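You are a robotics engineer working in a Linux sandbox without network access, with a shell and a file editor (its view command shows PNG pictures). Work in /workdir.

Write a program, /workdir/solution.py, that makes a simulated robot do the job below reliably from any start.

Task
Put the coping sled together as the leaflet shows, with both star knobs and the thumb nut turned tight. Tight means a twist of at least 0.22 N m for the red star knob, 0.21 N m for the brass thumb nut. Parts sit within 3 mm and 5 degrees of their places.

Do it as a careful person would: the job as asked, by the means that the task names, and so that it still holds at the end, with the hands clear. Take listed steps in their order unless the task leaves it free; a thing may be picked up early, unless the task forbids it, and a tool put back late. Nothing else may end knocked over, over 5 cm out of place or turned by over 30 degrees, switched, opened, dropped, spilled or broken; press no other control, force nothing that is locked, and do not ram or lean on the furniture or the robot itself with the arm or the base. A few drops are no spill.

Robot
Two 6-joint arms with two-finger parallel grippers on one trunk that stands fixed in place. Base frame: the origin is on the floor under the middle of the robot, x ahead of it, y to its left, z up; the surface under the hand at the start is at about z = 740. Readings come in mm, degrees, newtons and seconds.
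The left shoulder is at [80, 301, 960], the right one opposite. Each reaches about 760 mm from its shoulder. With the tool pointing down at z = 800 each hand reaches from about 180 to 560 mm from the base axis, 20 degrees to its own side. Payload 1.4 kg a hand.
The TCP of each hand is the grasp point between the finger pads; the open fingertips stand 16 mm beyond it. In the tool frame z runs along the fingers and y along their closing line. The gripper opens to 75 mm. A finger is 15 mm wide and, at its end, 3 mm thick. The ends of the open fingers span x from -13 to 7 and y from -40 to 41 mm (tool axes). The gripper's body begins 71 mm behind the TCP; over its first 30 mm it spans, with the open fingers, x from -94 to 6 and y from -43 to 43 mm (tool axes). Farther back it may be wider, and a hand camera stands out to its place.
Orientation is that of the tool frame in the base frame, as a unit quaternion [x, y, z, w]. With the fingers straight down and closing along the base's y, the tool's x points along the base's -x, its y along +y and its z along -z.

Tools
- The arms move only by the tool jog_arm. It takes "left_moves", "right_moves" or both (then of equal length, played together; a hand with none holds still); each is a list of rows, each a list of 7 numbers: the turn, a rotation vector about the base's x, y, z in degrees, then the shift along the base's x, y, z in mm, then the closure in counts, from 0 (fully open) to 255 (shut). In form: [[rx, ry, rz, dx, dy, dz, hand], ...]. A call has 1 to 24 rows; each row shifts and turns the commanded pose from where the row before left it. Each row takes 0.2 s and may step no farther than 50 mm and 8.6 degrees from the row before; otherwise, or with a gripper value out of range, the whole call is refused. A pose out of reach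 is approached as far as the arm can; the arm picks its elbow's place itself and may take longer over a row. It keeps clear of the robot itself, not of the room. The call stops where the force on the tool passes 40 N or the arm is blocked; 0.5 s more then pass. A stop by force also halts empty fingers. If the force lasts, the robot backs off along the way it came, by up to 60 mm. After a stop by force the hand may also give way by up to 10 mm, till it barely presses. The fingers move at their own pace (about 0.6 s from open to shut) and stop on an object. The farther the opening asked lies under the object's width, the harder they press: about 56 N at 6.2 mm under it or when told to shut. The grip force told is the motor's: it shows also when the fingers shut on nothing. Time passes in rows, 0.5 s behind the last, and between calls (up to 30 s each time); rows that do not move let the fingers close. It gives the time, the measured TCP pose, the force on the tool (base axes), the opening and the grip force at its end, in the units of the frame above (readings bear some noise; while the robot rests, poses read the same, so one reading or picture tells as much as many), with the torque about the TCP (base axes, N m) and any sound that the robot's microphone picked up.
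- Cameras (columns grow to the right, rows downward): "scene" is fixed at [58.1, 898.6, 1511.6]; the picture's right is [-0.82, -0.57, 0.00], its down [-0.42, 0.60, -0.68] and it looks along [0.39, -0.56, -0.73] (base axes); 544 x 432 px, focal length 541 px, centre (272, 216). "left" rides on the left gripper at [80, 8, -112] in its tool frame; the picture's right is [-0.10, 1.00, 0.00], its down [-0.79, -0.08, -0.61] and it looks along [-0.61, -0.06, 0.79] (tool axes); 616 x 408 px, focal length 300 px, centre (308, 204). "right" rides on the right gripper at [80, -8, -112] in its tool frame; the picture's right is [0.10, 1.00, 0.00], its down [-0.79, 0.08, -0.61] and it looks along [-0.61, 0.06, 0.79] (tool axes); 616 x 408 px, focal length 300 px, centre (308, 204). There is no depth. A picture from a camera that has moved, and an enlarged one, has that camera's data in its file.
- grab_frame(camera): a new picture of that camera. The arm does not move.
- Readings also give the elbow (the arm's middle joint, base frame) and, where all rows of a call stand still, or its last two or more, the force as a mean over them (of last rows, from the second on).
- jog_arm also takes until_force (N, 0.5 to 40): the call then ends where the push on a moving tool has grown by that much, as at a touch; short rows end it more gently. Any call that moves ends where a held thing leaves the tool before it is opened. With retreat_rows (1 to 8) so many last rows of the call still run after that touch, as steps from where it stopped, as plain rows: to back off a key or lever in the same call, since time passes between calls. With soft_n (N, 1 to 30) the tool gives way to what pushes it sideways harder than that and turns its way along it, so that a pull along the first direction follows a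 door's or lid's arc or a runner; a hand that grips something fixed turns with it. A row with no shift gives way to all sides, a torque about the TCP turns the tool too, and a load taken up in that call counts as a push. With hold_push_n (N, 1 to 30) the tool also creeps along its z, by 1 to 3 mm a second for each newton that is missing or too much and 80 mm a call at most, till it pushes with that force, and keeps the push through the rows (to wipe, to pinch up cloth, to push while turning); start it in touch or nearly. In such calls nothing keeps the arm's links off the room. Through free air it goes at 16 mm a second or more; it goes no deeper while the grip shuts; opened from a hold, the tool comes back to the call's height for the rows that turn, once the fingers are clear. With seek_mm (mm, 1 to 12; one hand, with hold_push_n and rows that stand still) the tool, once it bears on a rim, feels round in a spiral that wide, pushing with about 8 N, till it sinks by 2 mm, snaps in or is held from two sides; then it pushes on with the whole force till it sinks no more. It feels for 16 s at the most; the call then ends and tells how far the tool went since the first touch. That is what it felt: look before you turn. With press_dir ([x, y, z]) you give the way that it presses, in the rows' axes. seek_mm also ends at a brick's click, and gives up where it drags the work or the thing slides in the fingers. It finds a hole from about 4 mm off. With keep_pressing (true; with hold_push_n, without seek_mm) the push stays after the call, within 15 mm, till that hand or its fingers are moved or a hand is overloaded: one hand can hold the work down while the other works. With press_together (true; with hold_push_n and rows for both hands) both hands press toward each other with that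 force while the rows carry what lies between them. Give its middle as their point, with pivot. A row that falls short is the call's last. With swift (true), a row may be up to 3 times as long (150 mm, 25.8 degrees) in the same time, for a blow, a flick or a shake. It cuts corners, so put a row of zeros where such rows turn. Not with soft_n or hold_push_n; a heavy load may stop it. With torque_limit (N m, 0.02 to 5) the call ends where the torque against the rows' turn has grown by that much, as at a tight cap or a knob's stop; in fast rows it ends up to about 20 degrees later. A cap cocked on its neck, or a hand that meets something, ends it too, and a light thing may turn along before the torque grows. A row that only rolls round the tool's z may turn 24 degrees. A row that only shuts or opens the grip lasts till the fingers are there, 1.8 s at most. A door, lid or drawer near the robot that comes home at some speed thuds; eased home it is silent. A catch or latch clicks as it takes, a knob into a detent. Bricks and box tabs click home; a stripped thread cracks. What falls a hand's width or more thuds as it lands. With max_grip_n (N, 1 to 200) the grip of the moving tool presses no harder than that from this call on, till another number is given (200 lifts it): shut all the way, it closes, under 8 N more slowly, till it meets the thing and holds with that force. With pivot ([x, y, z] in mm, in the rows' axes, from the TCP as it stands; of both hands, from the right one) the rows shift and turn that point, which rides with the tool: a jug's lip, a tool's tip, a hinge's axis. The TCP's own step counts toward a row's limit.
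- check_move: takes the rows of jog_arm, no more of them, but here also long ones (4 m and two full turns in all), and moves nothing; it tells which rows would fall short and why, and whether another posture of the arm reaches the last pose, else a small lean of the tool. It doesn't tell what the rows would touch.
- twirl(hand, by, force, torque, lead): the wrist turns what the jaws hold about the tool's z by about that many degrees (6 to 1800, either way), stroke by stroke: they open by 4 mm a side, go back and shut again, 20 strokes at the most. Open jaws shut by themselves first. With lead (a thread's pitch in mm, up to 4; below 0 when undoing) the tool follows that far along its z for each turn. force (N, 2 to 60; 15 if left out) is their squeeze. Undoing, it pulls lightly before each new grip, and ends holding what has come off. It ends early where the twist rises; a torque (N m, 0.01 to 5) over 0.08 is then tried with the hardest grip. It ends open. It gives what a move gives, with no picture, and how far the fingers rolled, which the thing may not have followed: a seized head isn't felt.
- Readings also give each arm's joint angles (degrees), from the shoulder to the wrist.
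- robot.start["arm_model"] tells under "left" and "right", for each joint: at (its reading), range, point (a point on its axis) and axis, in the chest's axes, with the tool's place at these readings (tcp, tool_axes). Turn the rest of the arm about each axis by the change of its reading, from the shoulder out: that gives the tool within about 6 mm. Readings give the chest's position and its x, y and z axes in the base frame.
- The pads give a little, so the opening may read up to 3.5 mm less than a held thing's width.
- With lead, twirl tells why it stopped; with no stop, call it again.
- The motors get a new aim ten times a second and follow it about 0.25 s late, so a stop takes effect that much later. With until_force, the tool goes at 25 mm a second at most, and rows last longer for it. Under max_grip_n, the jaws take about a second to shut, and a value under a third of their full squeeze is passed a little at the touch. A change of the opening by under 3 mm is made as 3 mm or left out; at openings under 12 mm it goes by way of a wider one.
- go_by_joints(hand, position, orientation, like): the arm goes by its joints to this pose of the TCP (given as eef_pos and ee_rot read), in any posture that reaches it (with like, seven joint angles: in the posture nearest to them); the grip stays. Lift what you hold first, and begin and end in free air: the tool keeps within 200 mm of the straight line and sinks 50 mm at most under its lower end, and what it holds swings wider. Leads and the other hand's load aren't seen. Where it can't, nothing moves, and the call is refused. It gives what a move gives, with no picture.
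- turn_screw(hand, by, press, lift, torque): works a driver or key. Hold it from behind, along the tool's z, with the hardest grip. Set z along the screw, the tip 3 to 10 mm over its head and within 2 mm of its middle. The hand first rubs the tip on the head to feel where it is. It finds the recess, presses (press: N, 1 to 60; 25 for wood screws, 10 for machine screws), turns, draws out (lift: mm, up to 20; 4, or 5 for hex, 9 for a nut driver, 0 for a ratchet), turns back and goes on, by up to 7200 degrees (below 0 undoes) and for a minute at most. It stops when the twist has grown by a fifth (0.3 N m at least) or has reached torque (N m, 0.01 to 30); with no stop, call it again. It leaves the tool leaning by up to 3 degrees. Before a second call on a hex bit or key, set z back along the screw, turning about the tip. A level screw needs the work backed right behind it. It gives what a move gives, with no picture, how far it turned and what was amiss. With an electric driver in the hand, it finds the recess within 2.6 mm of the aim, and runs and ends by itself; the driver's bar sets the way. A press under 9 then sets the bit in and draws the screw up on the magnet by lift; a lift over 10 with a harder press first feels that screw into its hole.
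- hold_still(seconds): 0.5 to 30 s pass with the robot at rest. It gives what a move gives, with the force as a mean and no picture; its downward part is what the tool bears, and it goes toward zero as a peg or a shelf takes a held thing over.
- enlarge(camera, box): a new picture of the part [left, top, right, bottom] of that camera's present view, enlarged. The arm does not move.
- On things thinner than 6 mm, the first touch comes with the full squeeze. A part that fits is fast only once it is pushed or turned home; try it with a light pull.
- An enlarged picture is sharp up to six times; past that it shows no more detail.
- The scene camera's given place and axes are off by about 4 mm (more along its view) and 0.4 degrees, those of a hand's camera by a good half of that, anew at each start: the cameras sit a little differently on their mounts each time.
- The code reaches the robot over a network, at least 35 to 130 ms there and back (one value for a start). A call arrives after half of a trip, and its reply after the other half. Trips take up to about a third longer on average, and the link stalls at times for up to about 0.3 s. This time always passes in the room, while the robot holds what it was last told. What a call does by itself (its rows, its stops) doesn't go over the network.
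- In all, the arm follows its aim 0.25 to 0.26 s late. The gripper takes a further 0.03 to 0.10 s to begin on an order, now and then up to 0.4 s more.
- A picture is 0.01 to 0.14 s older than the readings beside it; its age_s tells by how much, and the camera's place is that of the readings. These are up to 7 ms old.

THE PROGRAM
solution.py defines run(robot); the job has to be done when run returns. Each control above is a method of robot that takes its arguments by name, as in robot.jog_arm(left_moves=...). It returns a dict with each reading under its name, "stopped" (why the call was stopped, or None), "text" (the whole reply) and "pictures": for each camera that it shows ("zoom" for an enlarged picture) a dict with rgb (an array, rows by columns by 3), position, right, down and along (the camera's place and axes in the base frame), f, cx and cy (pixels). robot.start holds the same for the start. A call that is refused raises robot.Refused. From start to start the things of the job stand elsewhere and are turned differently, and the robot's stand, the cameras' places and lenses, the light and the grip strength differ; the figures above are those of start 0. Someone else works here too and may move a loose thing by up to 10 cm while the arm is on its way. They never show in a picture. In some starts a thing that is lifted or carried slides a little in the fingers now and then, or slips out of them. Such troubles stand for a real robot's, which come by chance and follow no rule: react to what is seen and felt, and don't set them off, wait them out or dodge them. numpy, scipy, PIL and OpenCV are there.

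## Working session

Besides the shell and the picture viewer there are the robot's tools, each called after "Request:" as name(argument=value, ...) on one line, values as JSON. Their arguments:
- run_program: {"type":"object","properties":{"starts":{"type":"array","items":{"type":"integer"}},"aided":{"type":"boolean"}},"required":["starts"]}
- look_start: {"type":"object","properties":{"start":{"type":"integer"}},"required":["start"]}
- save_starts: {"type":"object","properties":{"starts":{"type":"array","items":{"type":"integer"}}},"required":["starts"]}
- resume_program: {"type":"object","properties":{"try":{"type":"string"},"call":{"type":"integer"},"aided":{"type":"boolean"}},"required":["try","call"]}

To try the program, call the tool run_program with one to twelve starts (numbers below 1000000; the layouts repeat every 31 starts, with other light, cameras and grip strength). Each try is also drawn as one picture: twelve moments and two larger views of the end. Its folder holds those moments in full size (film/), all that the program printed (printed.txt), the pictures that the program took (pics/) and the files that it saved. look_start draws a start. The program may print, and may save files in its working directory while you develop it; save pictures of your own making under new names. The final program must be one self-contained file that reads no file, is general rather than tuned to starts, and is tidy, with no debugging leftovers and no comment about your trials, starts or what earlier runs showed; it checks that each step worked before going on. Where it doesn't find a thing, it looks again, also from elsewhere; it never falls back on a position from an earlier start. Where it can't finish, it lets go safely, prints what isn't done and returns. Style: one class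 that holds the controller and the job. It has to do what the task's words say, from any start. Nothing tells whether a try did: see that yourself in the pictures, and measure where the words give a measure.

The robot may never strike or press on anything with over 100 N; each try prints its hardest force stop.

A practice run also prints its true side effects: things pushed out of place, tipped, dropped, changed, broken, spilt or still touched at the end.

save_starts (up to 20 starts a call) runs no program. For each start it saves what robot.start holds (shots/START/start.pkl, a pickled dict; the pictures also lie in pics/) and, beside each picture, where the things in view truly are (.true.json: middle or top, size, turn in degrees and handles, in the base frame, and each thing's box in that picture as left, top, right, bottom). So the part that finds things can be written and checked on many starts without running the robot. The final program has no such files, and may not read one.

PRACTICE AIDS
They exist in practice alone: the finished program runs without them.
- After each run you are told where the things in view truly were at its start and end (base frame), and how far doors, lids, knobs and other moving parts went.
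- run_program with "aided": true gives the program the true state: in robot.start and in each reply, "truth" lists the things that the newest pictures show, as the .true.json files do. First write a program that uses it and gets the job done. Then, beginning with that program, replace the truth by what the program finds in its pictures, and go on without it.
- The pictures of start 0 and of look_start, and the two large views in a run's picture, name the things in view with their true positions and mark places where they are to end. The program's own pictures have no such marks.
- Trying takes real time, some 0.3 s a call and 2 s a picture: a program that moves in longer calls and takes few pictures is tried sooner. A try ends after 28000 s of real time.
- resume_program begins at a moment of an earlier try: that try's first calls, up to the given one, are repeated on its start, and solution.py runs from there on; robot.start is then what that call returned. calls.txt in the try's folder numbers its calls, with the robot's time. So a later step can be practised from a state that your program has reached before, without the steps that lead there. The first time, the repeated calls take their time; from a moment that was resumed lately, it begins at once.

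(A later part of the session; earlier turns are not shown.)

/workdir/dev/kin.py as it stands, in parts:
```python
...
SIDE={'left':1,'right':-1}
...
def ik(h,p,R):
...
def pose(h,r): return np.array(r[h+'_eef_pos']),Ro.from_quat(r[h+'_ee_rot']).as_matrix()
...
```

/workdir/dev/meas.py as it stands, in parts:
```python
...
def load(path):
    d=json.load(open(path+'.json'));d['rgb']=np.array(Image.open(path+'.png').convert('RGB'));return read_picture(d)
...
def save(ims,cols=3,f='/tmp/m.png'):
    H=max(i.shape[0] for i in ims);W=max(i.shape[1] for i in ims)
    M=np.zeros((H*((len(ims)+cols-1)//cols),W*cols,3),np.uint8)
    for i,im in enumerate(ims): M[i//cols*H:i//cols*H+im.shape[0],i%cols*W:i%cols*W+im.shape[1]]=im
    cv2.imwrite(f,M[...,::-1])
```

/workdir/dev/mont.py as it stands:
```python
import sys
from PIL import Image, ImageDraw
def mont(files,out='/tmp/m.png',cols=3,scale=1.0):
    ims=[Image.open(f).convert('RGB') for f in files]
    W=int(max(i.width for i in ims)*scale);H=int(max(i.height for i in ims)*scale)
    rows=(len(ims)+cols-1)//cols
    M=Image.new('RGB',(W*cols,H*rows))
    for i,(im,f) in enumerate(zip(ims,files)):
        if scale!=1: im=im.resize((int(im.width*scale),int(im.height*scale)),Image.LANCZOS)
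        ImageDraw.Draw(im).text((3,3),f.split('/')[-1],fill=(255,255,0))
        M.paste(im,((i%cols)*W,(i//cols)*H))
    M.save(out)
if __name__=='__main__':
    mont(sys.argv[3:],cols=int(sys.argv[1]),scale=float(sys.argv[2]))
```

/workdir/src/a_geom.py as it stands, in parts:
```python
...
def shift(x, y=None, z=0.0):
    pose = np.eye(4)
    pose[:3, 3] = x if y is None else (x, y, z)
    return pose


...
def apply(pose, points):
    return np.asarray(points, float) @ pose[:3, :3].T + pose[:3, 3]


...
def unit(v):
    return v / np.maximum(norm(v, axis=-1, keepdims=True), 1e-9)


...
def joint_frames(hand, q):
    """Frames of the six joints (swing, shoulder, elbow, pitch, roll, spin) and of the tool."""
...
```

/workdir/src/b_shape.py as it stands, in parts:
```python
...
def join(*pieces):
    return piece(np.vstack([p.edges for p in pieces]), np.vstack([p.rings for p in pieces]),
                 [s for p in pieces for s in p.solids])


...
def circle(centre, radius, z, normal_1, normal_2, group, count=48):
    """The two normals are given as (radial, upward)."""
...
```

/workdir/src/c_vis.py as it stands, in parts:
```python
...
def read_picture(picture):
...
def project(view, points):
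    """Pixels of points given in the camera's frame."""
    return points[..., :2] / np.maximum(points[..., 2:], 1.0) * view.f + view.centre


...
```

```bash
cd /workdir; cat > dev/lay.py <<'E'
import json,glob,sys
import numpy as np
def truth(s):
    out={}
    for f in sorted(glob.glob(f'/workdir/shots/{s}/pics/*.true.json')):
        d=json.load(open(f))
        l=d if isinstance(d,list) else d.get('things',d)
        for t in l:
            out[(t['name'],tuple(np.round(t.get('centre',t.get('middle')))))]=t
    return list(out.values())
if __name__=='__main__':
    print(open(glob.glob('/workdir/shots/0/pics/*.true.json')[0]).read()[:900])
    for s in range(16):
        print(s,' | '.join(f"{t['name'].split()[-1][:5]} {t['centre'][0]:.0f},{t['centre'][1]:.0f},{t.get('yaw',0):.0f}" for t in sorted(truth(s),key=lambda t:t['name'])))
E
python3 dev/lay.py
```

```text
{"time_s": 0.0, "things": [{"name": "green sled base", "centre": [435.0, 268.0, 787.0], "size": [250.0, 150.0, 94.0], "yaw": -92.0, "tilt": 0, "foot_top_z": [740.0, 834.0], "box": [226, 152, 362, 265]}, {"name": "cherry fence block", "centre": [485.0, 508.0, 749.0], "size": [26.0, 108.0, 18.0], "yaw": -10.0, "tilt": 0, "foot_top_z": [740.0, 758.0], "box": [168, 249, 226, 299]}, {"name": "black spacer", "centre": [454.0, -141.0, 747.0], "size": [20.0, 19.0, 14.0], "yaw": 162.0, "tilt": 0, "foot_top_z": [740.0, 754.0], "box": [378, 95, 388, 104]}, {"name": "thick steel washer", "centre": [412.0, 23.0, 759.0], "size": [28.0, 27.0, 5.0], "yaw": -86.0, "tilt": 0, "foot_top_z": [757.0, 762.0], "box": [360, 133, 373, 143]}, {"name": "cherry fence block", "centre": [351.0, 458.0, 749.0], "size": [26.0, 108.0, 18.0], "yaw": -98.0, "tilt": 0, "foot_top_z": [740.0, 758.0], "box": [250, 266, 307, 31
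0 space 454,-141,162 | space 376,94,131 | bar 371,634,-143 | block 485,508,-10 | block 351,458,-98 | base 435,268,-92 | leafl 665,239,-88 | guard 623,531,-170 | board 414,-7,-86 | knob 317,285,-7 | knob 490,84,45 | washe 412,23,-86 | washe 417,-37,-86 | grip 292,158,109
1 space 407,-238,31 | space 537,-14,-97 | bar 396,547,-45 | nut 521,-94,-39 | block 297,389,-10 | block 393,434,74 | base 431,152,-33 | leafl 694,184,-90 | guard 500,433,102 | board 368,-81,-93 | knob 615,-147,31 | knob 304,-106,74 | washe 370,-51,-93 | washe 367,-111,-93 | grip 297,-210,72
2 space 419,-274,-130 | space 446,-43,153 | bar 500,464,-134 | nut 634,-140,-100 | block 668,374,-47 | block 379,93,166 | base 582,43,-79 | guard 482,274,-15 | board 450,-186,-89 | knob 676,-292,-139 | knob 379,-165,162 | washe 450,-156,-89 | washe 451,-216,-89 | grip 518,-156,-171
3 space 388,-132,83 | space 298,159,102 | bar 362,458,-165 | nut 323,-264,122 | block 358,224,110 | block 305,315,104 | base 453,33,83 | leafl 657,2,-91 | guard 622,314,13 | board 406,-220,-96 | knob 296,-90,-29 | knob 482,-185,24 | washe 409,-190,-96 | washe 402,-250,-96 | grip 358,-370,169
4 space 357,-105,-65 | space 339,44,-18 | bar 396,417,-18 | nut 411,-210,23 | block 347,251,173 | block 456,289,-31 | base 504,78,-109 | guard 612,412,61 | knob 609,-290,125 | knob 418,-112,-116 | washe 585,-125,-96 | washe 579,-185,-96 | grip 513,-199,-99
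5 space 447,-207,-23 | space 368,-74,-124 | bar 393,487,-60 | nut 519,-230,179 | block 455,338,37 | block 291,276,-97 | base 386,147,-172 | leafl 644,84,-90 | guard 268,454,-95 | board 282,-33,-89 | knob 420,-64,-91 | knob 436,-362,-172 | washe 282,-3,-89 | washe 282,-63,-89 | grip 250,-276,-80
6 space 379,-225,140 | space 376,12,171 | bar 426,493,75 | nut 647,-112,39 | block 428,308,-77 | block 452,390,-94 | base 560,114,-86 | guard 620,375,-118 | board 491,-93,-97 | roset 315,-810,-180 | knob 384,-304,92 | knob 443,-231,172 | washe 495,-64,-97 | washe 488,-123,-97 | grip 506,-252,-9
7 space 299,244,174 | space 307,-12,-17 | bar 334,571,-142 | nut 412,-178,166 | block 315,394,84 | block 454,531,165 | base 457,202,-93 | leafl 688,200,-88 | guard 482,400,170 | board 465,-33,-107 | roset 215,-710,180 | knob 621,-160,-45 | knob 583,-65,-53 | washe 474,-5,-107 | washe 456,-62,-107 | grip 307,120,116
8 space 292,123,54 | space 441,-361,107 | bar 370,453,-85 | nut 323,-167,-170 | block 429,220,-88 | block 317,273,-92 | base 489,16,-97 | guard 499,400,-123 | board 508,-193,-67 | knob 663,-236,83 | knob 506,-428,160 | washe 496,-165,-67 | washe 519,-220,-67 | grip 379,-215,77
9 space 483,-260,-96 | space 397,-130,-47 | bar 503,498,58 | nut 427,-234,-132 | block 540,328,59 | block 432,-5,179 | base 552,105,-84 | guard 412,213,-107 | knob 371,-42,-79 | knob 713,-235,77 | washe 503,-92,-55 | washe 538,-141,-55 | grip 777,-162,-140
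10 space 370,-96,67 | space 311,-451,159 | bar 344,365,-46 | nut 521,-212,18 | block 314,161,17 | block 436,197,-172 | base 487,-39,-95 | guard 510,240,-97 | board 419,-297,-95 | knob 358,43,86 | knob 495,-464,-98 | washe 422,-267,-95 | washe 417,-327,-95 | grip 301,-215,65
11 space 474,-265,-3 | space 694,-116,-81 | bar 431,531,104 | nut 622,-71,24 | block 515,334,-69 | block 363,330,-29 | base 497,154,-88 | leafl 721,176,-91 | guard 503,516,-97 | roset 265,-760,180 | knob 389,-148,-174 | knob 364,66,-64 | washe 535,-59,-119 | washe 506,-112,-119 | grip 537,-279,17
12 space 407,-78,172 | space 666,-241,-46 | bar 523,472,25 | nut 565,-221,167 | block 401,324,2 | block 594,92,3 | base 442,99,99 | guard 623,353,-21 | board 478,-174,-87 | knob 578,-78,-73 | knob 563,-155,-20 | washe 476,-144,-87 | washe 480,-204,-87 | grip 471,-354,138
13 space 622,87,161 | bar 474,439,-46 | nut 601,-178,175 | block 545,237,-80 | block 708,370,148 | base 508,41,-88 | guard 390,233,-84 | board 505,-237,-95 | knob 617,-247,167 | knob 648,-328,111 | washe 508,-207,-95 | washe 503,-267,-95 | grip 470,-140,169
14 space 400,-155,173 | space 346,-170,77 | bar 440,475,153 | nut 432,-90,-18 | block 375,43,-104 | block 367,235,-24 | base 531,153,-90 | guard 567,502,-79 | board 503,-65,-87 | roset 265,-810,180 | knob 355,-52,-174 | knob 520,-184,-68 | washe 502,-35,-87 | washe 505,-95,-87 | grip 590,-94,-68
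15 space 334,-30,47 | space 462,95,-161 | bar 373,625,72 | nut 461,-60,143 | block 302,207,24 | block 350,485,111 | base 456,262,-81 | leafl 683,224,-89 | guard 537,514,-9 | board 537,32,-86 | knob 463,31,-53 | knob 689,-65,-67 | washe 535,62,-86 | washe 539,2,-86 | grip 272,109,-17
```

```bash
cd /workdir; ls runs/005_start3/pics | grep png | tr '\n' ' '; cat dev/meas1.py | head -60; python3 dev/mont.py 4 0.7 $(ls runs/005_start3/pics/*zoom*.png | head -12)
```

```text
000_left.png 000_right.png 000_scene.png 005_left.png 006_zoom.png 011_left.png 012_zoom.png 017_left.png 018_zoom.png 023_left.png 024_zoom.png 029_left.png 030_zoom.png 035_left.png 036_zoom.png 041_left.png 042_zoom.png 048_right.png 049_zoom.png 054_right.png 055_zoom.png 060_right.png 061_zoom.png 066_right.png 067_zoom.png 072_right.png 073_zoom.png 078_right.png 079_zoom.png 084_right.png 085_zoom.png 090_right.png 091_zoom.png 096_right.png 097_zoom.png 101_right.png 102_zoom.png 107_right.png 108_zoom.png from meas import *
D='/workdir/runs/005_start3/pics/'
ims=[]
def do(name,shots,world,pt,make,p0,sig,**k):
    items=[]
    for f,px in shots:
        v=load(D+f+'_zoom');items.append([[v],aim(v,inv(v.pose)@world,pt,px),()])
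    print(name);p=fitp(items,make,p0,np.array(sig),**k)
    for i,(vs,pose,_) in enumerate(items): ims.append(draw(vs[0],make(p,i),pose))
    return items
do('fence',[('006',(304,213)),('012',(297,216))],on_table(305,315,104),(0,0,18),lambda p,i:join(block((-p[3],p[3]),(-p[4],p[4]),(0,p[5]),3.1),holes([(0,0)],p[0],p[5]),holes([(0,-p[2]),(0,p[2])],p[1],p[5])),[4.5,3.5,38,13,54,18],[1,1,1,1,.001,1])
do('spacer',[('036',(231,249)),('042',(246,274))],on_table(298,159),(0,0,14),lambda p,i:join(lathe([(p[1],0),(p[1],p[2]-.5),(p[1]-.5,p[2])]),holes([(0,0)],p[0],p[2])),[4.5,10,14],[1,.001,1])
do('washer',[('085',(327,180)),('091',(320,149))],on_table(402,-250,0,17),(0,0,5),lambda p,i:join(lathe([(p[1],0),(p[1],p[2]-.6),(p[1]-.6,p[2])]),holes([(0,0)],p[0],p[2])),[4.5,14,5],[1,.001,1],Ls=(12,8,5,3,3))
do('nut',[('061',(302,180)),('067',(317,150))],on_table(323,-264),(0,0,15.5),lambda p,i:join(lathe([(p[1],p[2]),(p[1],14.5),(p[3],15.5)]),holes([(0,0)],p[0],15.5)),[4.2,14.3,6,13.4],[1,.001,2,1])
zs=np.array([0,5,10,20,35,55,66,70.])
do('grip',[('073',(313,225)),('079',(310,252))],on_table(358,-370),(0,0,70),lambda p,i:join(lathe(list(zip(p[1:],zs)),splits=(2,3)),holes([(0,0)],p[0],70)),[4.5,18,18,13.5,13.4,15.7,16,14,11.5],[.1,.01,1,1,1,1,1,1,1])
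def star(p,i):
    a=np.arange(100)*2*np.pi/100;rows=[]
    for z,r0,n1,n2 in ((p[2],p[0]-p[5],(0,-1),(1,-1)),(p[2]+1.5,p[0],(1,-1),(1,0)),(p[3],p[0],(1,0),(1,1)),(24,p[0]-p[5],(1,1),(0,1))):
        r=r0*(1+p[1]*np.cos(5*a)+p[4]*np.cos(10*a));P=np.c_[r*np.cos(a),r*np.sin(a),a*0+z];T=unit(np.roll(P,-1,0)-np.roll(P,1,0));o=np.c_[T[:,1],-T[:,0],a*0]
        rows+=list(np.c_[P,T,unit(o*n1[0]+[0,0,n1[1]]),unit(o*n2[0]+[0,0,n2[1]]),a*0])
    return piece(rows,solids=[solid(np.vstack([ring(15,p[2]),ring(15,24)]))])
do('knob',[('049',(300,160)),('055',(292,135))],on_table(296,-90,-29),(0,0,24),star,[17.7,.13,12,22.5,0,1.3],[.01,.1,2,1,.03,1],ps=(3,3,20,20,20,20))
save(ims)
```

View /tmp/m.png

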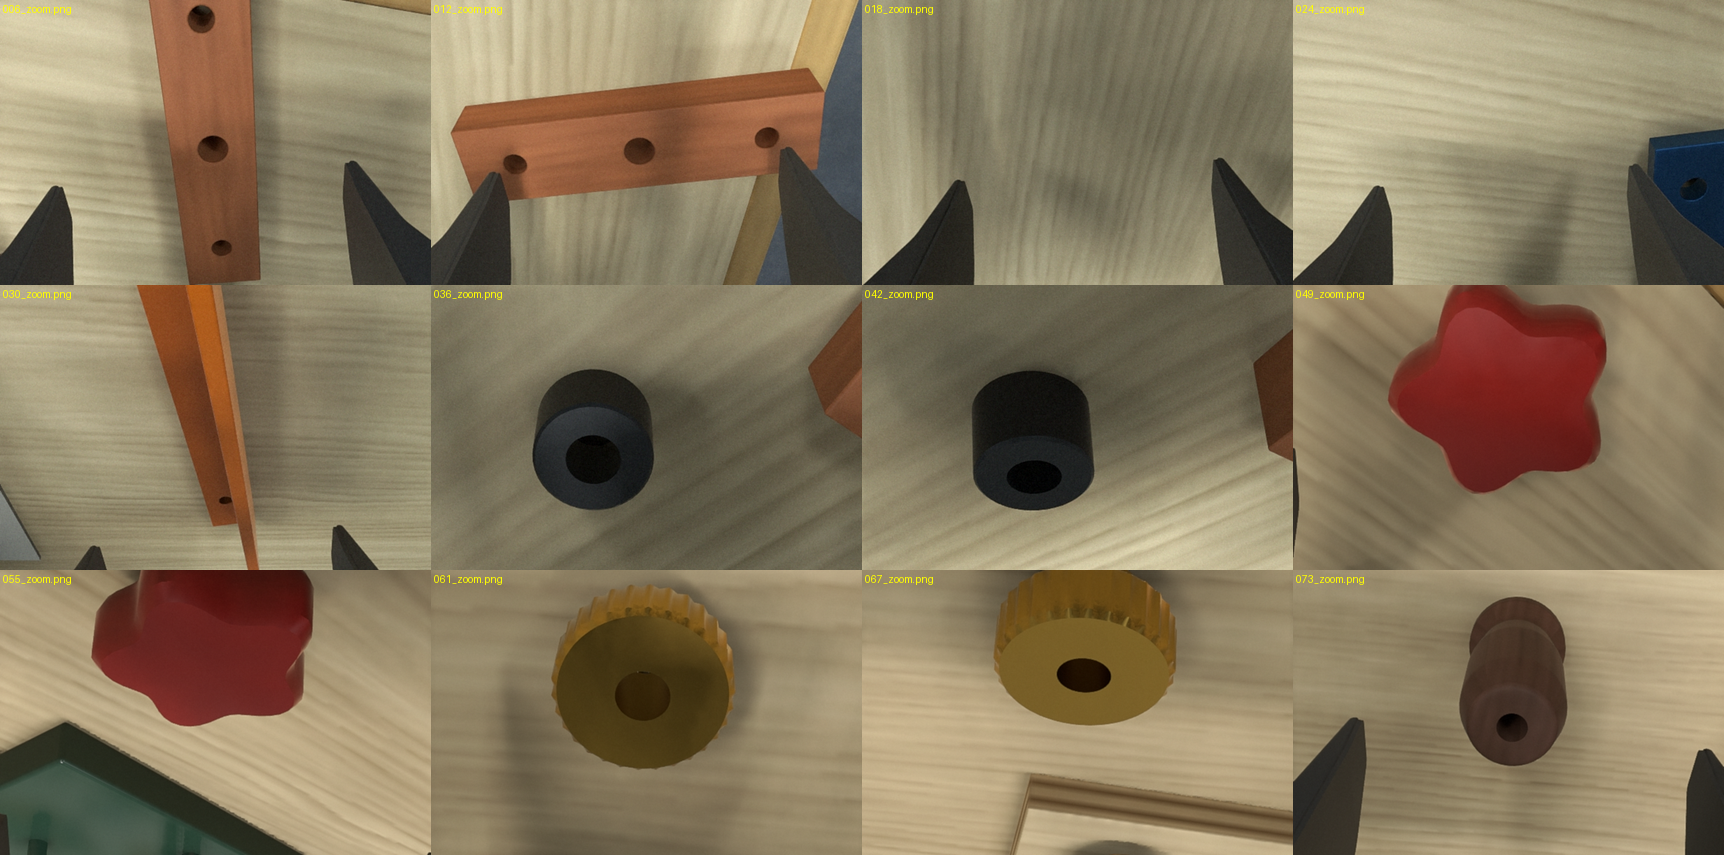

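```bash
cd /workdir; python3 dev/mont.py 3 1 shots/9/pics/*_left.png shots/9/pics/*_right.png shots/9/pics/*_scene.png runs/005_start3/pics/{084_right,096_right,101_right}.png; ls runs/008_start3/pics runs/006_start3/pics | head -40
```

```text
runs/006_start3/pics:
000_left.json
000_left.png
000_right.json
000_right.png
000_scene.json
000_scene.png
004_left.json
004_left.png
007_left.json
007_left.png
009_left.json
009_left.png
013_left.json
013_left.png
016_left.json
016_left.png
019_left.json
019_left.png
022_left.json
022_left.png
024_left.json
024_left.png
027_left.json
027_left.png
029_left.json
029_left.png
032_left.json
032_left.png
034_left.json
034_left.png
037_left.json
037_left.png
041_left.json
041_left.png
045_left.json
045_left.png
048_left.json
048_left.png
050_left.json
```

View /tmp/m.png

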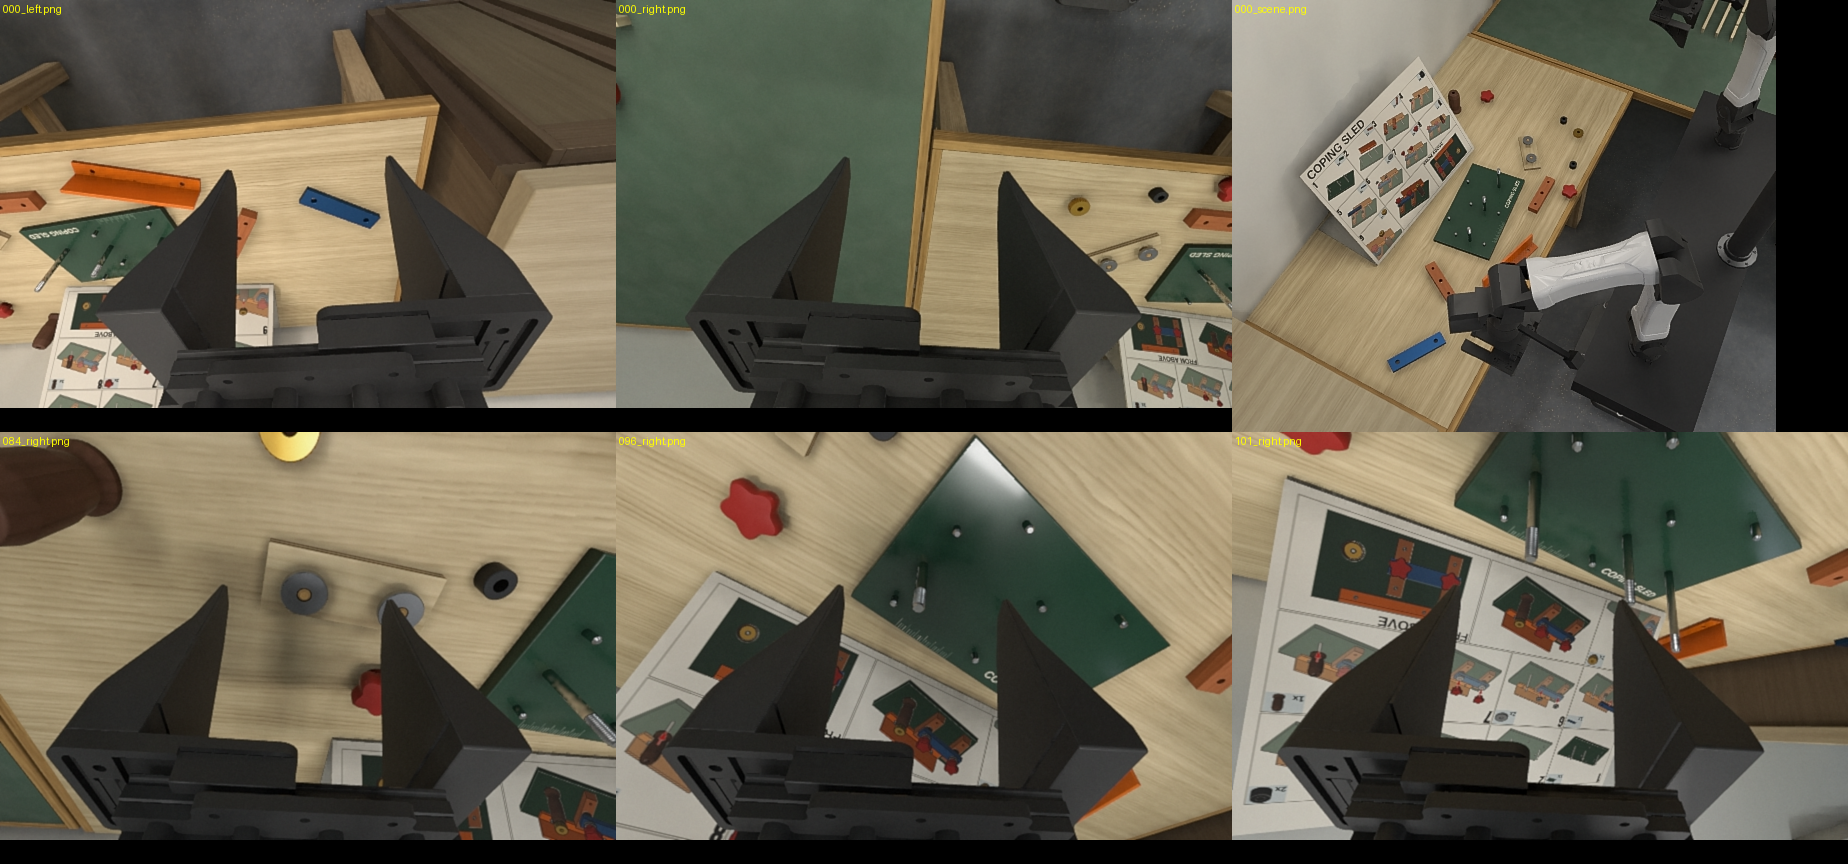

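```bash
cd /workdir; ls runs/008_start3 runs/008_start3/pics | grep -v json | tr '\n' ' '; cat runs/008_start3/calls.txt | cut -c1-150 | head -50
```

```text
runs/008_start3: calls.txt film film.png log.pkl pics printed.txt solution.py  runs/008_start3/pics: 000_left.png 000_right.png 000_scene.png 004_zoom.png 005_zoom.png 007_zoom.png 008_zoom.png 011_zoom.png 012_zoom.png 014_zoom.png 015_zoom.png 019_zoom.png 020_zoom.png 024_right.png 025_zoom.png 027_right.png 028_zoom.png 031_right.png 032_zoom.png 034_right.png 035_zoom.png 040_left.png 042_left.png 051_scene.png 1 3.0 s jog_arm
2 6.0 s jog_arm
3 6.2 s enlarge
4 6.3 s enlarge
5 10.2 s jog_arm
6 10.3 s enlarge
7 10.4 s enlarge
8 12.4 s jog_arm
9 12.6 s enlarge
10 12.7 s enlarge
11 16.5 s jog_arm
12 16.6 s enlarge
13 16.8 s enlarge
14 22.6 s jog_arm
15 23.4 s jog_arm
16 23.6 s enlarge
17 23.7 s enlarge
18 27.7 s jog_arm
19 29.4 s jog_arm
20 29.5 s grab_frame
21 29.6 s enlarge
22 31.4 s jog_arm
23 31.6 s grab_frame
24 31.7 s enlarge
25 33.6 s jog_arm
26 33.7 s grab_frame
27 33.8 s enlarge
28 35.7 s jog_arm
29 35.8 s grab_frame
30 35.9 s enlarge
31 37.7 s jog_arm
32 41.3 s jog_arm
33 43.1 s jog_arm
34 43.2 s grab_frame
35 45.6 s jog_arm
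36 45.8 s grab_frame
37 47.6 s jog_arm
38 49.4 s jog_arm
39 51.3 s jog_arm
40 53.1 s jog_arm
41 55.0 s jog_arm
42 56.6 s hold_still
43 56.7 s grab_frame
44 59.0 s jog_arm
45 60.7 s hold_still
46 62.7 s jog_arm
47 64.2 s jog_arm
```

```bash
cd /workdir; python3 dev/mont.py 3 1 runs/008_start3/pics/{024_right,027_right,031_right,034_right,025_zoom,028_zoom,032_zoom,035_zoom,051_scene}.png; python3 - <<'E'
import pickle
L=pickle.load(open('/workdir/runs/008_start3/log.pkl','rb'))
print(type(L),len(L))
for e in L[:12]:
    print(type(e), [type(x) for x in e] if not isinstance(e,dict) else list(e)[:8])
E
sed -n 1,60p runs/008_start3/solution.py
```

```text
<class 'list'> 18
<class 'tuple'> [<class 'dict'>, <class 'dict'>]
<class 'tuple'> [<class 'dict'>, <class 'dict'>]
<class 'tuple'> [<class 'dict'>, <class 'dict'>]
<class 'tuple'> [<class 'dict'>, <class 'dict'>]
<class 'tuple'> [<class 'dict'>, <class 'dict'>]
<class 'tuple'> [<class 'dict'>, <class 'dict'>]
<class 'tuple'> [<class 'dict'>, <class 'dict'>]
<class 'tuple'> [<class 'dict'>, <class 'dict'>]
<class 'tuple'> [<class 'dict'>, <class 'dict'>]
<class 'tuple'> [<class 'dict'>, <class 'dict'>]
<class 'tuple'> [<class 'dict'>, <class 'dict'>]
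<class 'tuple'> [<class 'dict'>, <class 'dict'>]
import sys;sys.path.insert(0,'/workdir/dev')
from kin import *
import pickle
np.set_printoptions(precision=2,suppress=True,linewidth=200)
def proj(p,X):
    d=np.array(X)-p['position'];z=d@p['along']
    return np.array([p['cx']+p['f']*(d@p['right'])/z,p['cy']+p['f']*(d@p['down'])/z]),z
def run(robot):
    A=Arm(robot,'right');L=Arm(robot,'left');log=[]
    L.go([300,400,980],down(0))
    S=robot.start['pictures']['scene']
    def zoom(X,size):
        uv,z=proj(S,X);w=size/z*S['f']/2
        box=[int(np.clip(b,0,m)) for b,m in zip([uv[0]-w,uv[1]-w*432/544,uv[0]+w,uv[1]+w*432/544],(544,432,544,432))]
        log.append((robot.enlarge(camera='scene',box=box)['pictures']['zoom'],{k:v for k,v in A.r.items() if k not in('pictures','truth')}))
    P=np.array([430,-130,850.])
    for yaw,g in ((-37,0),(53,0),(53,255),(-37,255),(130,0)):
        A.grip=g;A.go(P,down(yaw),wait=4)
        zoom(P+down(yaw)@[-10,0,-70],290);zoom(P+down(yaw)@[0,0,-15],130)
    A.go([380,-300,850],down(0))
    for g in (0,85,170,255):
        A.grip=g;A.go(A.cp,A.cR,wait=4);print(A.r['right_width'])
        log.append((robot.grab_frame(camera='right')['pictures']['right'],{k:v for k,v in A.r.items() if k not in('pictures','truth')}))
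        log.append((robot.enlarge(camera='right',box=[154,102,462,306])['pictures']['zoom'],{k:v for k,v in A.r.items() if k not in('pictures','truth')}))
    A.go([300,-400,950],down(0))
    # slide the base by its middle stud
    X=np.array([463,32,795.]);R=down(-35,15)
    L.go(X+[0,0,90],R);L.go(X,R,wait=2)
    robot.grab_frame(camera='left')
    L.grip=255;L.go(X,R,wait=5);print(L.r['text'])
    robot.grab_frame(camera='left')
    for i in range(4):
        L.go(L.cp+[-18,5,0],R,n=6);print(L.r['left_eef_pos'],L.r['left_contact_force'],L.r['stopped'])
    L.go(L.cp+[0,0,40],R,n=6);r=robot.hold_still(seconds=1);print(r['left_contact_force'],r['left_eef_pos']);robot.grab_frame(camera='scene')
    L.go(L.cp+[0,0,-40],R,n=8);r=robot.hold_still(seconds=1);print(r['left_contact_force'],r['left_eef_pos'])
    L.grip=100;L.go(L.cp,R,wait=4);L.go(L.cp+[0,0,90],R)
    pickle.dump(log,open('log.pkl','wb'))
```

View /tmp/m.png

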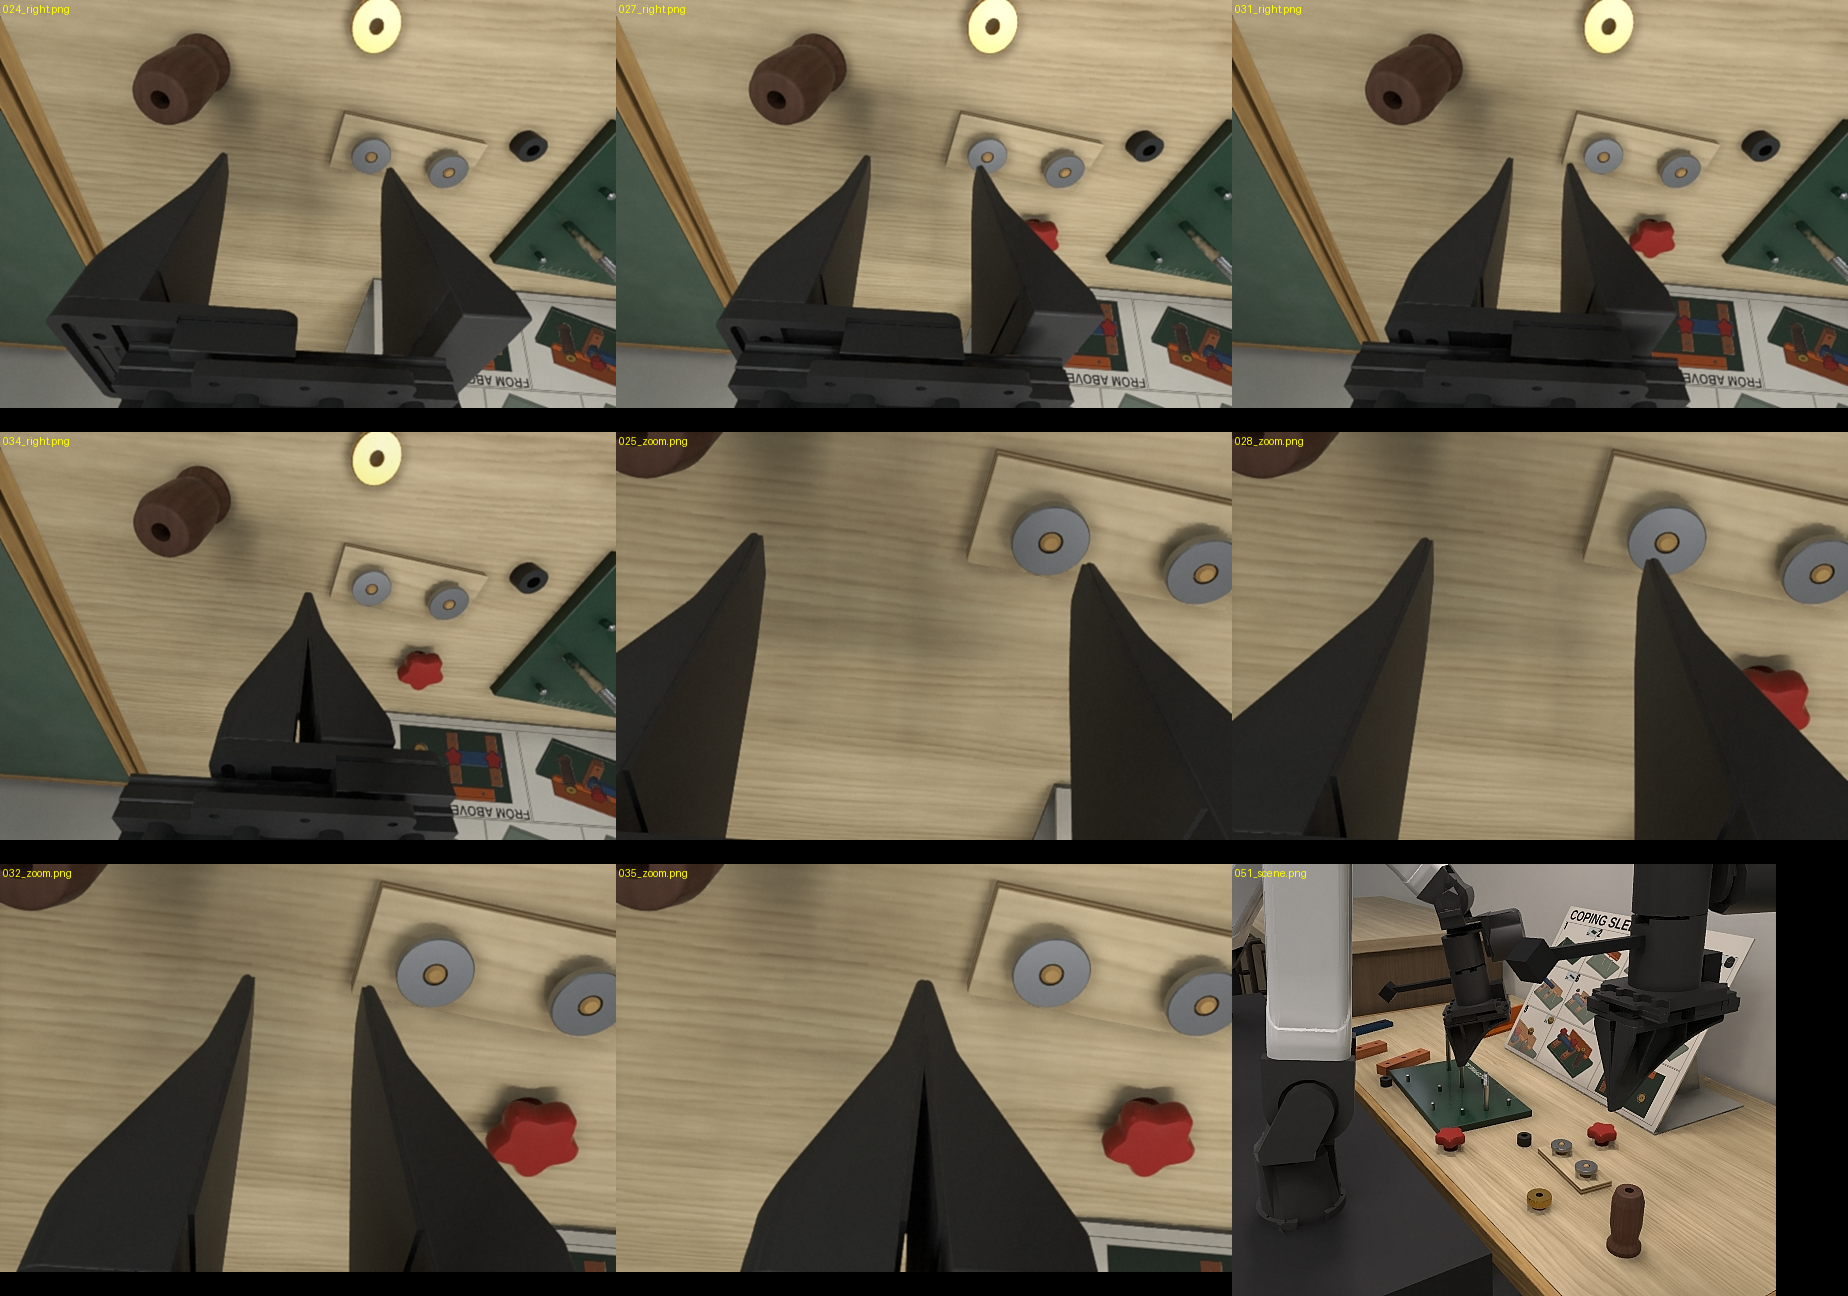

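```bash
cd /workdir/dev; cat > fing.py <<'E'
from meas import *
L=pickle.load(open('/workdir/runs/008_start3/log.pkl','rb'))[10:]
def tool(r,h):
    T=shift(r[h+'_eef_pos']);T[:3,:3]=Rotation.from_quat(r[h+'_ee_rot']).as_matrix();return T
V=[read_picture(p) for p,r in L];W=[r['right_width'] for p,r in L]
M=inv(tool(L[0][1],'right'))@V[0].pose;print(M,W)
def tri(a,b,s):
    A=[];B=[]
    for u,w in ((a,W[0]),(b,W[6])):
        d=unit(M[:3,:3]@np.r_[(np.array(u)-V[0].centre)/V[0].f,1]);P=np.eye(3)-np.outer(d,d)
        A.append(P);B.append(P@(M[:3,3]-[0,s*w/2,0]))
    x,r=np.linalg.lstsq(np.vstack(A),np.concatenate(B),rcond=None)[:2];return x,np.sqrt(r)
z=lambda x,y:(154+x/2,102+y/2)
for n,a,b,s in (('tipL',z(139,102),z(303,117),-1),('tipR',z(476,132),z(316,118),1),('kinkL',z(79,166),z(275,183),-1),('kinkR',z(530,203),z(343,189),1),('bendL',(92,258),(225,273),-1),('cornerL',(47,318),(211,338),-1),('cornerR',(531,317),(395,308),1),('in R',(464,314),(322,305),1)):
    print(n,*tri(a,b,s))
# inner silhouette on the plane y=+-w/2
for u,s in [(z(149,110),-1),(z(149,140),-1),(z(138,220),-1),(z(125,310),-1),(z(110,405),-1),(z(465,137),1),(z(456,168),1),(z(455,260),1),(z(455,405),1),((382,352),1)]:
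    d=M[:3,:3]@np.r_[(np.array(u)-V[0].centre)/V[0].f,1];print(M[:3,3]+d*(s*W[0]/2-M[1,3])/d[1])
ims=[]
for i in (0,2):
  ims.append(L[i][0]['rgb'])
save(ims)
E
python3 fing.py; cd ..; python3 dev/mont.py 4 0.8 runs/008_start3/pics/{004,005,007,008,011,012,019,020}_zoom.png
```

```text
[[   0.1    -0.79   -0.61   79.39]
 [   1.      0.08    0.06   -7.4 ]
 [   0.     -0.61    0.79 -112.05]
 [   0.      0.      0.      1.  ]] [75.0, 75.0, 50.0, 50.0, 25.0, 25.0, 0.0, 0.0]
tipL [10.59 -1.92  9.93] [0.09]
tipR [11.25  1.02  8.73] [0.01]
kinkL [ 10.89  -7.19 -17.25] [0.14]
kinkR [ 11.08   6.11 -17.64] [0.17]
bendL [  9.1  -24.5  -55.17] [1.24]
cornerL [ 10.77 -23.15 -75.06] [1.69]
cornerR [ 12.13  22.15 -66.63] [0.16]
in R [ 12.91   2.71 -67.5 ] [0.1]
[  8.27 -37.5   10.86]
[  1.39 -37.5    8.82]
[-10.44 -37.5   -6.56]
[-22.36 -37.5  -23.02]
[-32.93 -37.5  -39.59]
[ 7.79 37.5  11.99]
[-1.1  37.5  11.73]
[-15.85  37.5   -6.03]
[-36.22  37.5  -32.35]
[-47.69  37.5  -48.3 ]
```

View /tmp/m.png

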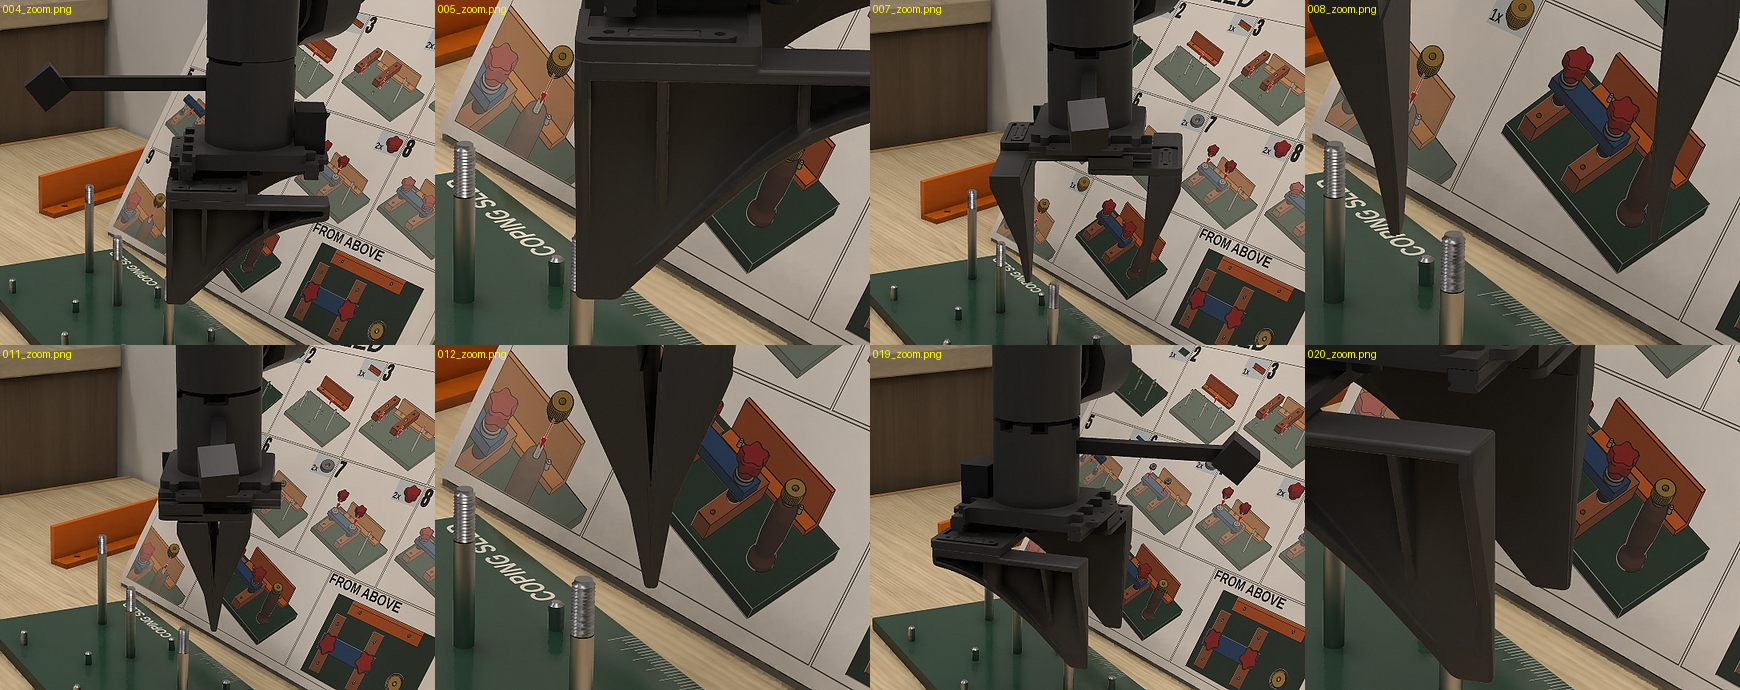

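```bash
cd /workdir/dev; cat > fing2.py <<'E'
from meas import *
def tool(r,h):
    T=shift(r[h+'_eef_pos']);T[:3,:3]=Rotation.from_quat(r[h+'_ee_rot']).as_matrix();return T
ims=[]
for s in range(16):
    d=pickle.load(open(f'/workdir/shots/{s}/start.pkl','rb'))
    for h in ('left','right'):
        v=read_picture(d['pictures'][h]);M=inv(tool(d,h))@v.pose
        out=[]
        for sg in (-1,1):
            u=project(v,apply(inv(M),[6.5,sg*38.8,15.3]))
            x0,y0=int(u[0])-22,int(u[1])-16
            c=cv2.resize(v.image[y0:y0+40,x0:x0+44].astype(np.uint8),None,fx=4,fy=4,interpolation=cv2.INTER_CUBIC)
            cv2.circle(c,(int((u[0]-x0)*4),int((u[1]-y0)*4)),3,(255,0,0),-1);out.append(c)
        if s<10: ims.append(np.hstack(out))
save(ims,4)
E
python3 fing2.py
```

```text
(no output)
```

View /tmp/m.png

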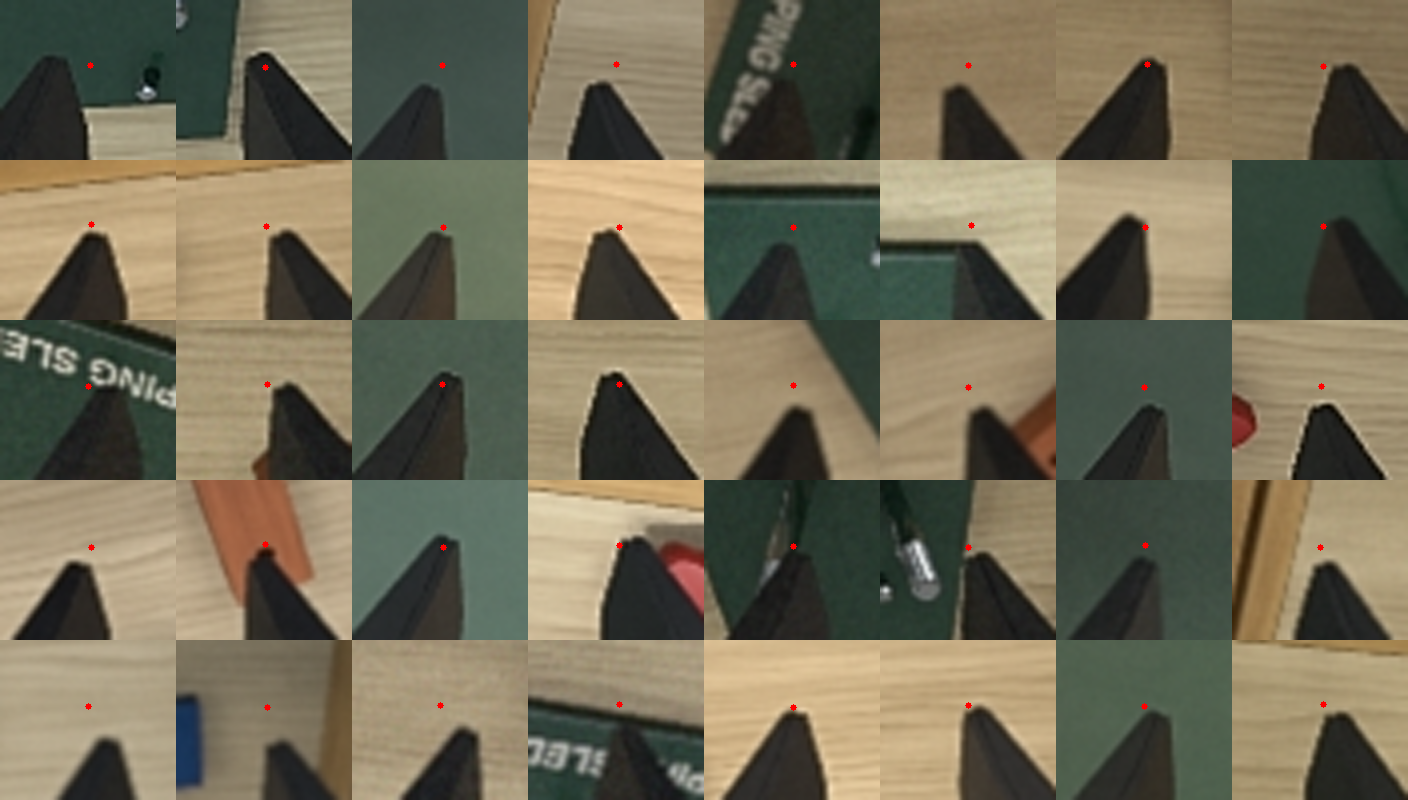

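```bash
cd /workdir/dev; cat > lag.py <<'E'
from meas import *
import kin
for run in ('006_start3','006_start12'):
  L=pickle.load(open(f'/workdir/runs/{run}/log.pkl','rb'))
  if run.endswith('3'): print(L[0].keys(), {k:v for k,v in L[0]['pic'].items() if k!='rgb'}, L[0]['r']['left_eef_pos'],L[0]['r']['left_ee_rot'],L[0]['r']['left_joint angles'])
  for h in SIDE:
    E=[e for e in L if e['h']==h]
    Q=np.array([kin.ik(h,*kin.pose(h,e['r'])) for e in E]);C=np.array([e['cq'] for e in E])
    def grav(q):
        F=joint_frames(h,q);ms=[(1,apply(F[1],[0,0,132]),1.5),(2,apply(F[2],[120,0,50]),1.0),(3,F[4][:3,3],.4),(5,apply(F[5],[0,0,-70]),.9)]
        t=np.zeros(6)
        for j,ax in enumerate((2,1,1,1,0,2)):
            for k,p,m in ms:
                if k>=j: t[j]+=np.cross(p-F[j][:3,3],[0,0,-m*9.81e-3])@F[j][:3,ax]
        return t
    G=np.array([grav(q) for q in Q]);D=np.diff(Q,axis=0);lag=(C-Q)[1:];G=G[1:]
    print(run,h)
    for j in range(6):
        ok=abs(D[:,j])>1;d=np.sign(D[ok,j]);g=G[ok,j]
        A=np.c_[d*0+1,d,g,d*abs(g)] if j in(1,2) else np.c_[d*0+1,d]
        if j in (1,2): A=np.c_[d*0+1,d,g-g.mean(),d*(g-g.mean())]
        x=np.linalg.lstsq(A,lag[ok,j],rcond=None)[0];print('  ',j,ok.sum(),x,'rms %.2f'%(A@x-lag[ok,j]).std(),'g %.1f..%.1f'%(g.min(),g.max()))
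E
python3 lag.py; python3 - <<'E'
import sys;sys.path.insert(0,'/workdir/dev')
from lay import *
for t in truth(3): print(t['name'],t['size'],{k:v for k,v in t.items() if k not in('name','size','box','centre','yaw','tilt')})
E
```

```text
green sled base [250.0, 150.0, 94.0] {'foot_top_z': [740.0, 834.0]}
cherry fence block [26.0, 108.0, 18.0] {'foot_top_z': [740.0, 758.0]}
black spacer [20.0, 19.0, 14.0] {'foot_top_z': [740.0, 754.0]}
thick steel washer [28.0, 27.0, 5.0] {'foot_top_z': [757.0, 762.0]}
cherry fence block [26.0, 108.0, 18.0] {'foot_top_z': [740.0, 758.0]}
black spacer [20.0, 19.0, 14.0] {'foot_top_z': [740.0, 754.0]}
thick steel washer [28.0, 27.0, 5.0] {'foot_top_z': [757.0, 762.0]}
blue clamp bar [132.0, 30.0, 10.0] {'foot_top_z': [740.0, 750.0]}
walnut grip [36.0, 34.0, 70.0] {'foot_top_z': [740.0, 810.0]}
orange chip guard [170.0, 25.0, 42.0] {'foot_top_z': [740.0, 782.0]}
red star knob [39.0, 37.0, 24.0] {'foot_top_z': [740.0, 764.0]}
red star knob [39.0, 37.0, 24.0] {'foot_top_z': [740.0, 764.0]}
brass thumb nut [29.0, 29.0, 16.0] {'foot_top_z': [740.0, 755.0]}
peg board [110.0, 44.0, 23.0] {'foot_top_z': [740.0, 763.0]}
leaflet [420.0, 193.0, 265.0] {'foot_top_z': [740.0, 1005.0]}Traceback (most recent call last):
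  File "/workdir/dev/lag.py", line 5, in <module>
    if run.endswith('3'): print(L[0].keys(), {k:v for k,v in L[0]['pic'].items() if k!='rgb'}, L[0]['r']['left_eef_pos'],L[0]['r']['left_ee_rot'],L[0]['r']['left_joint angles'])
                                                             ~~~~^^^^^^^
KeyError: 'pic'
```

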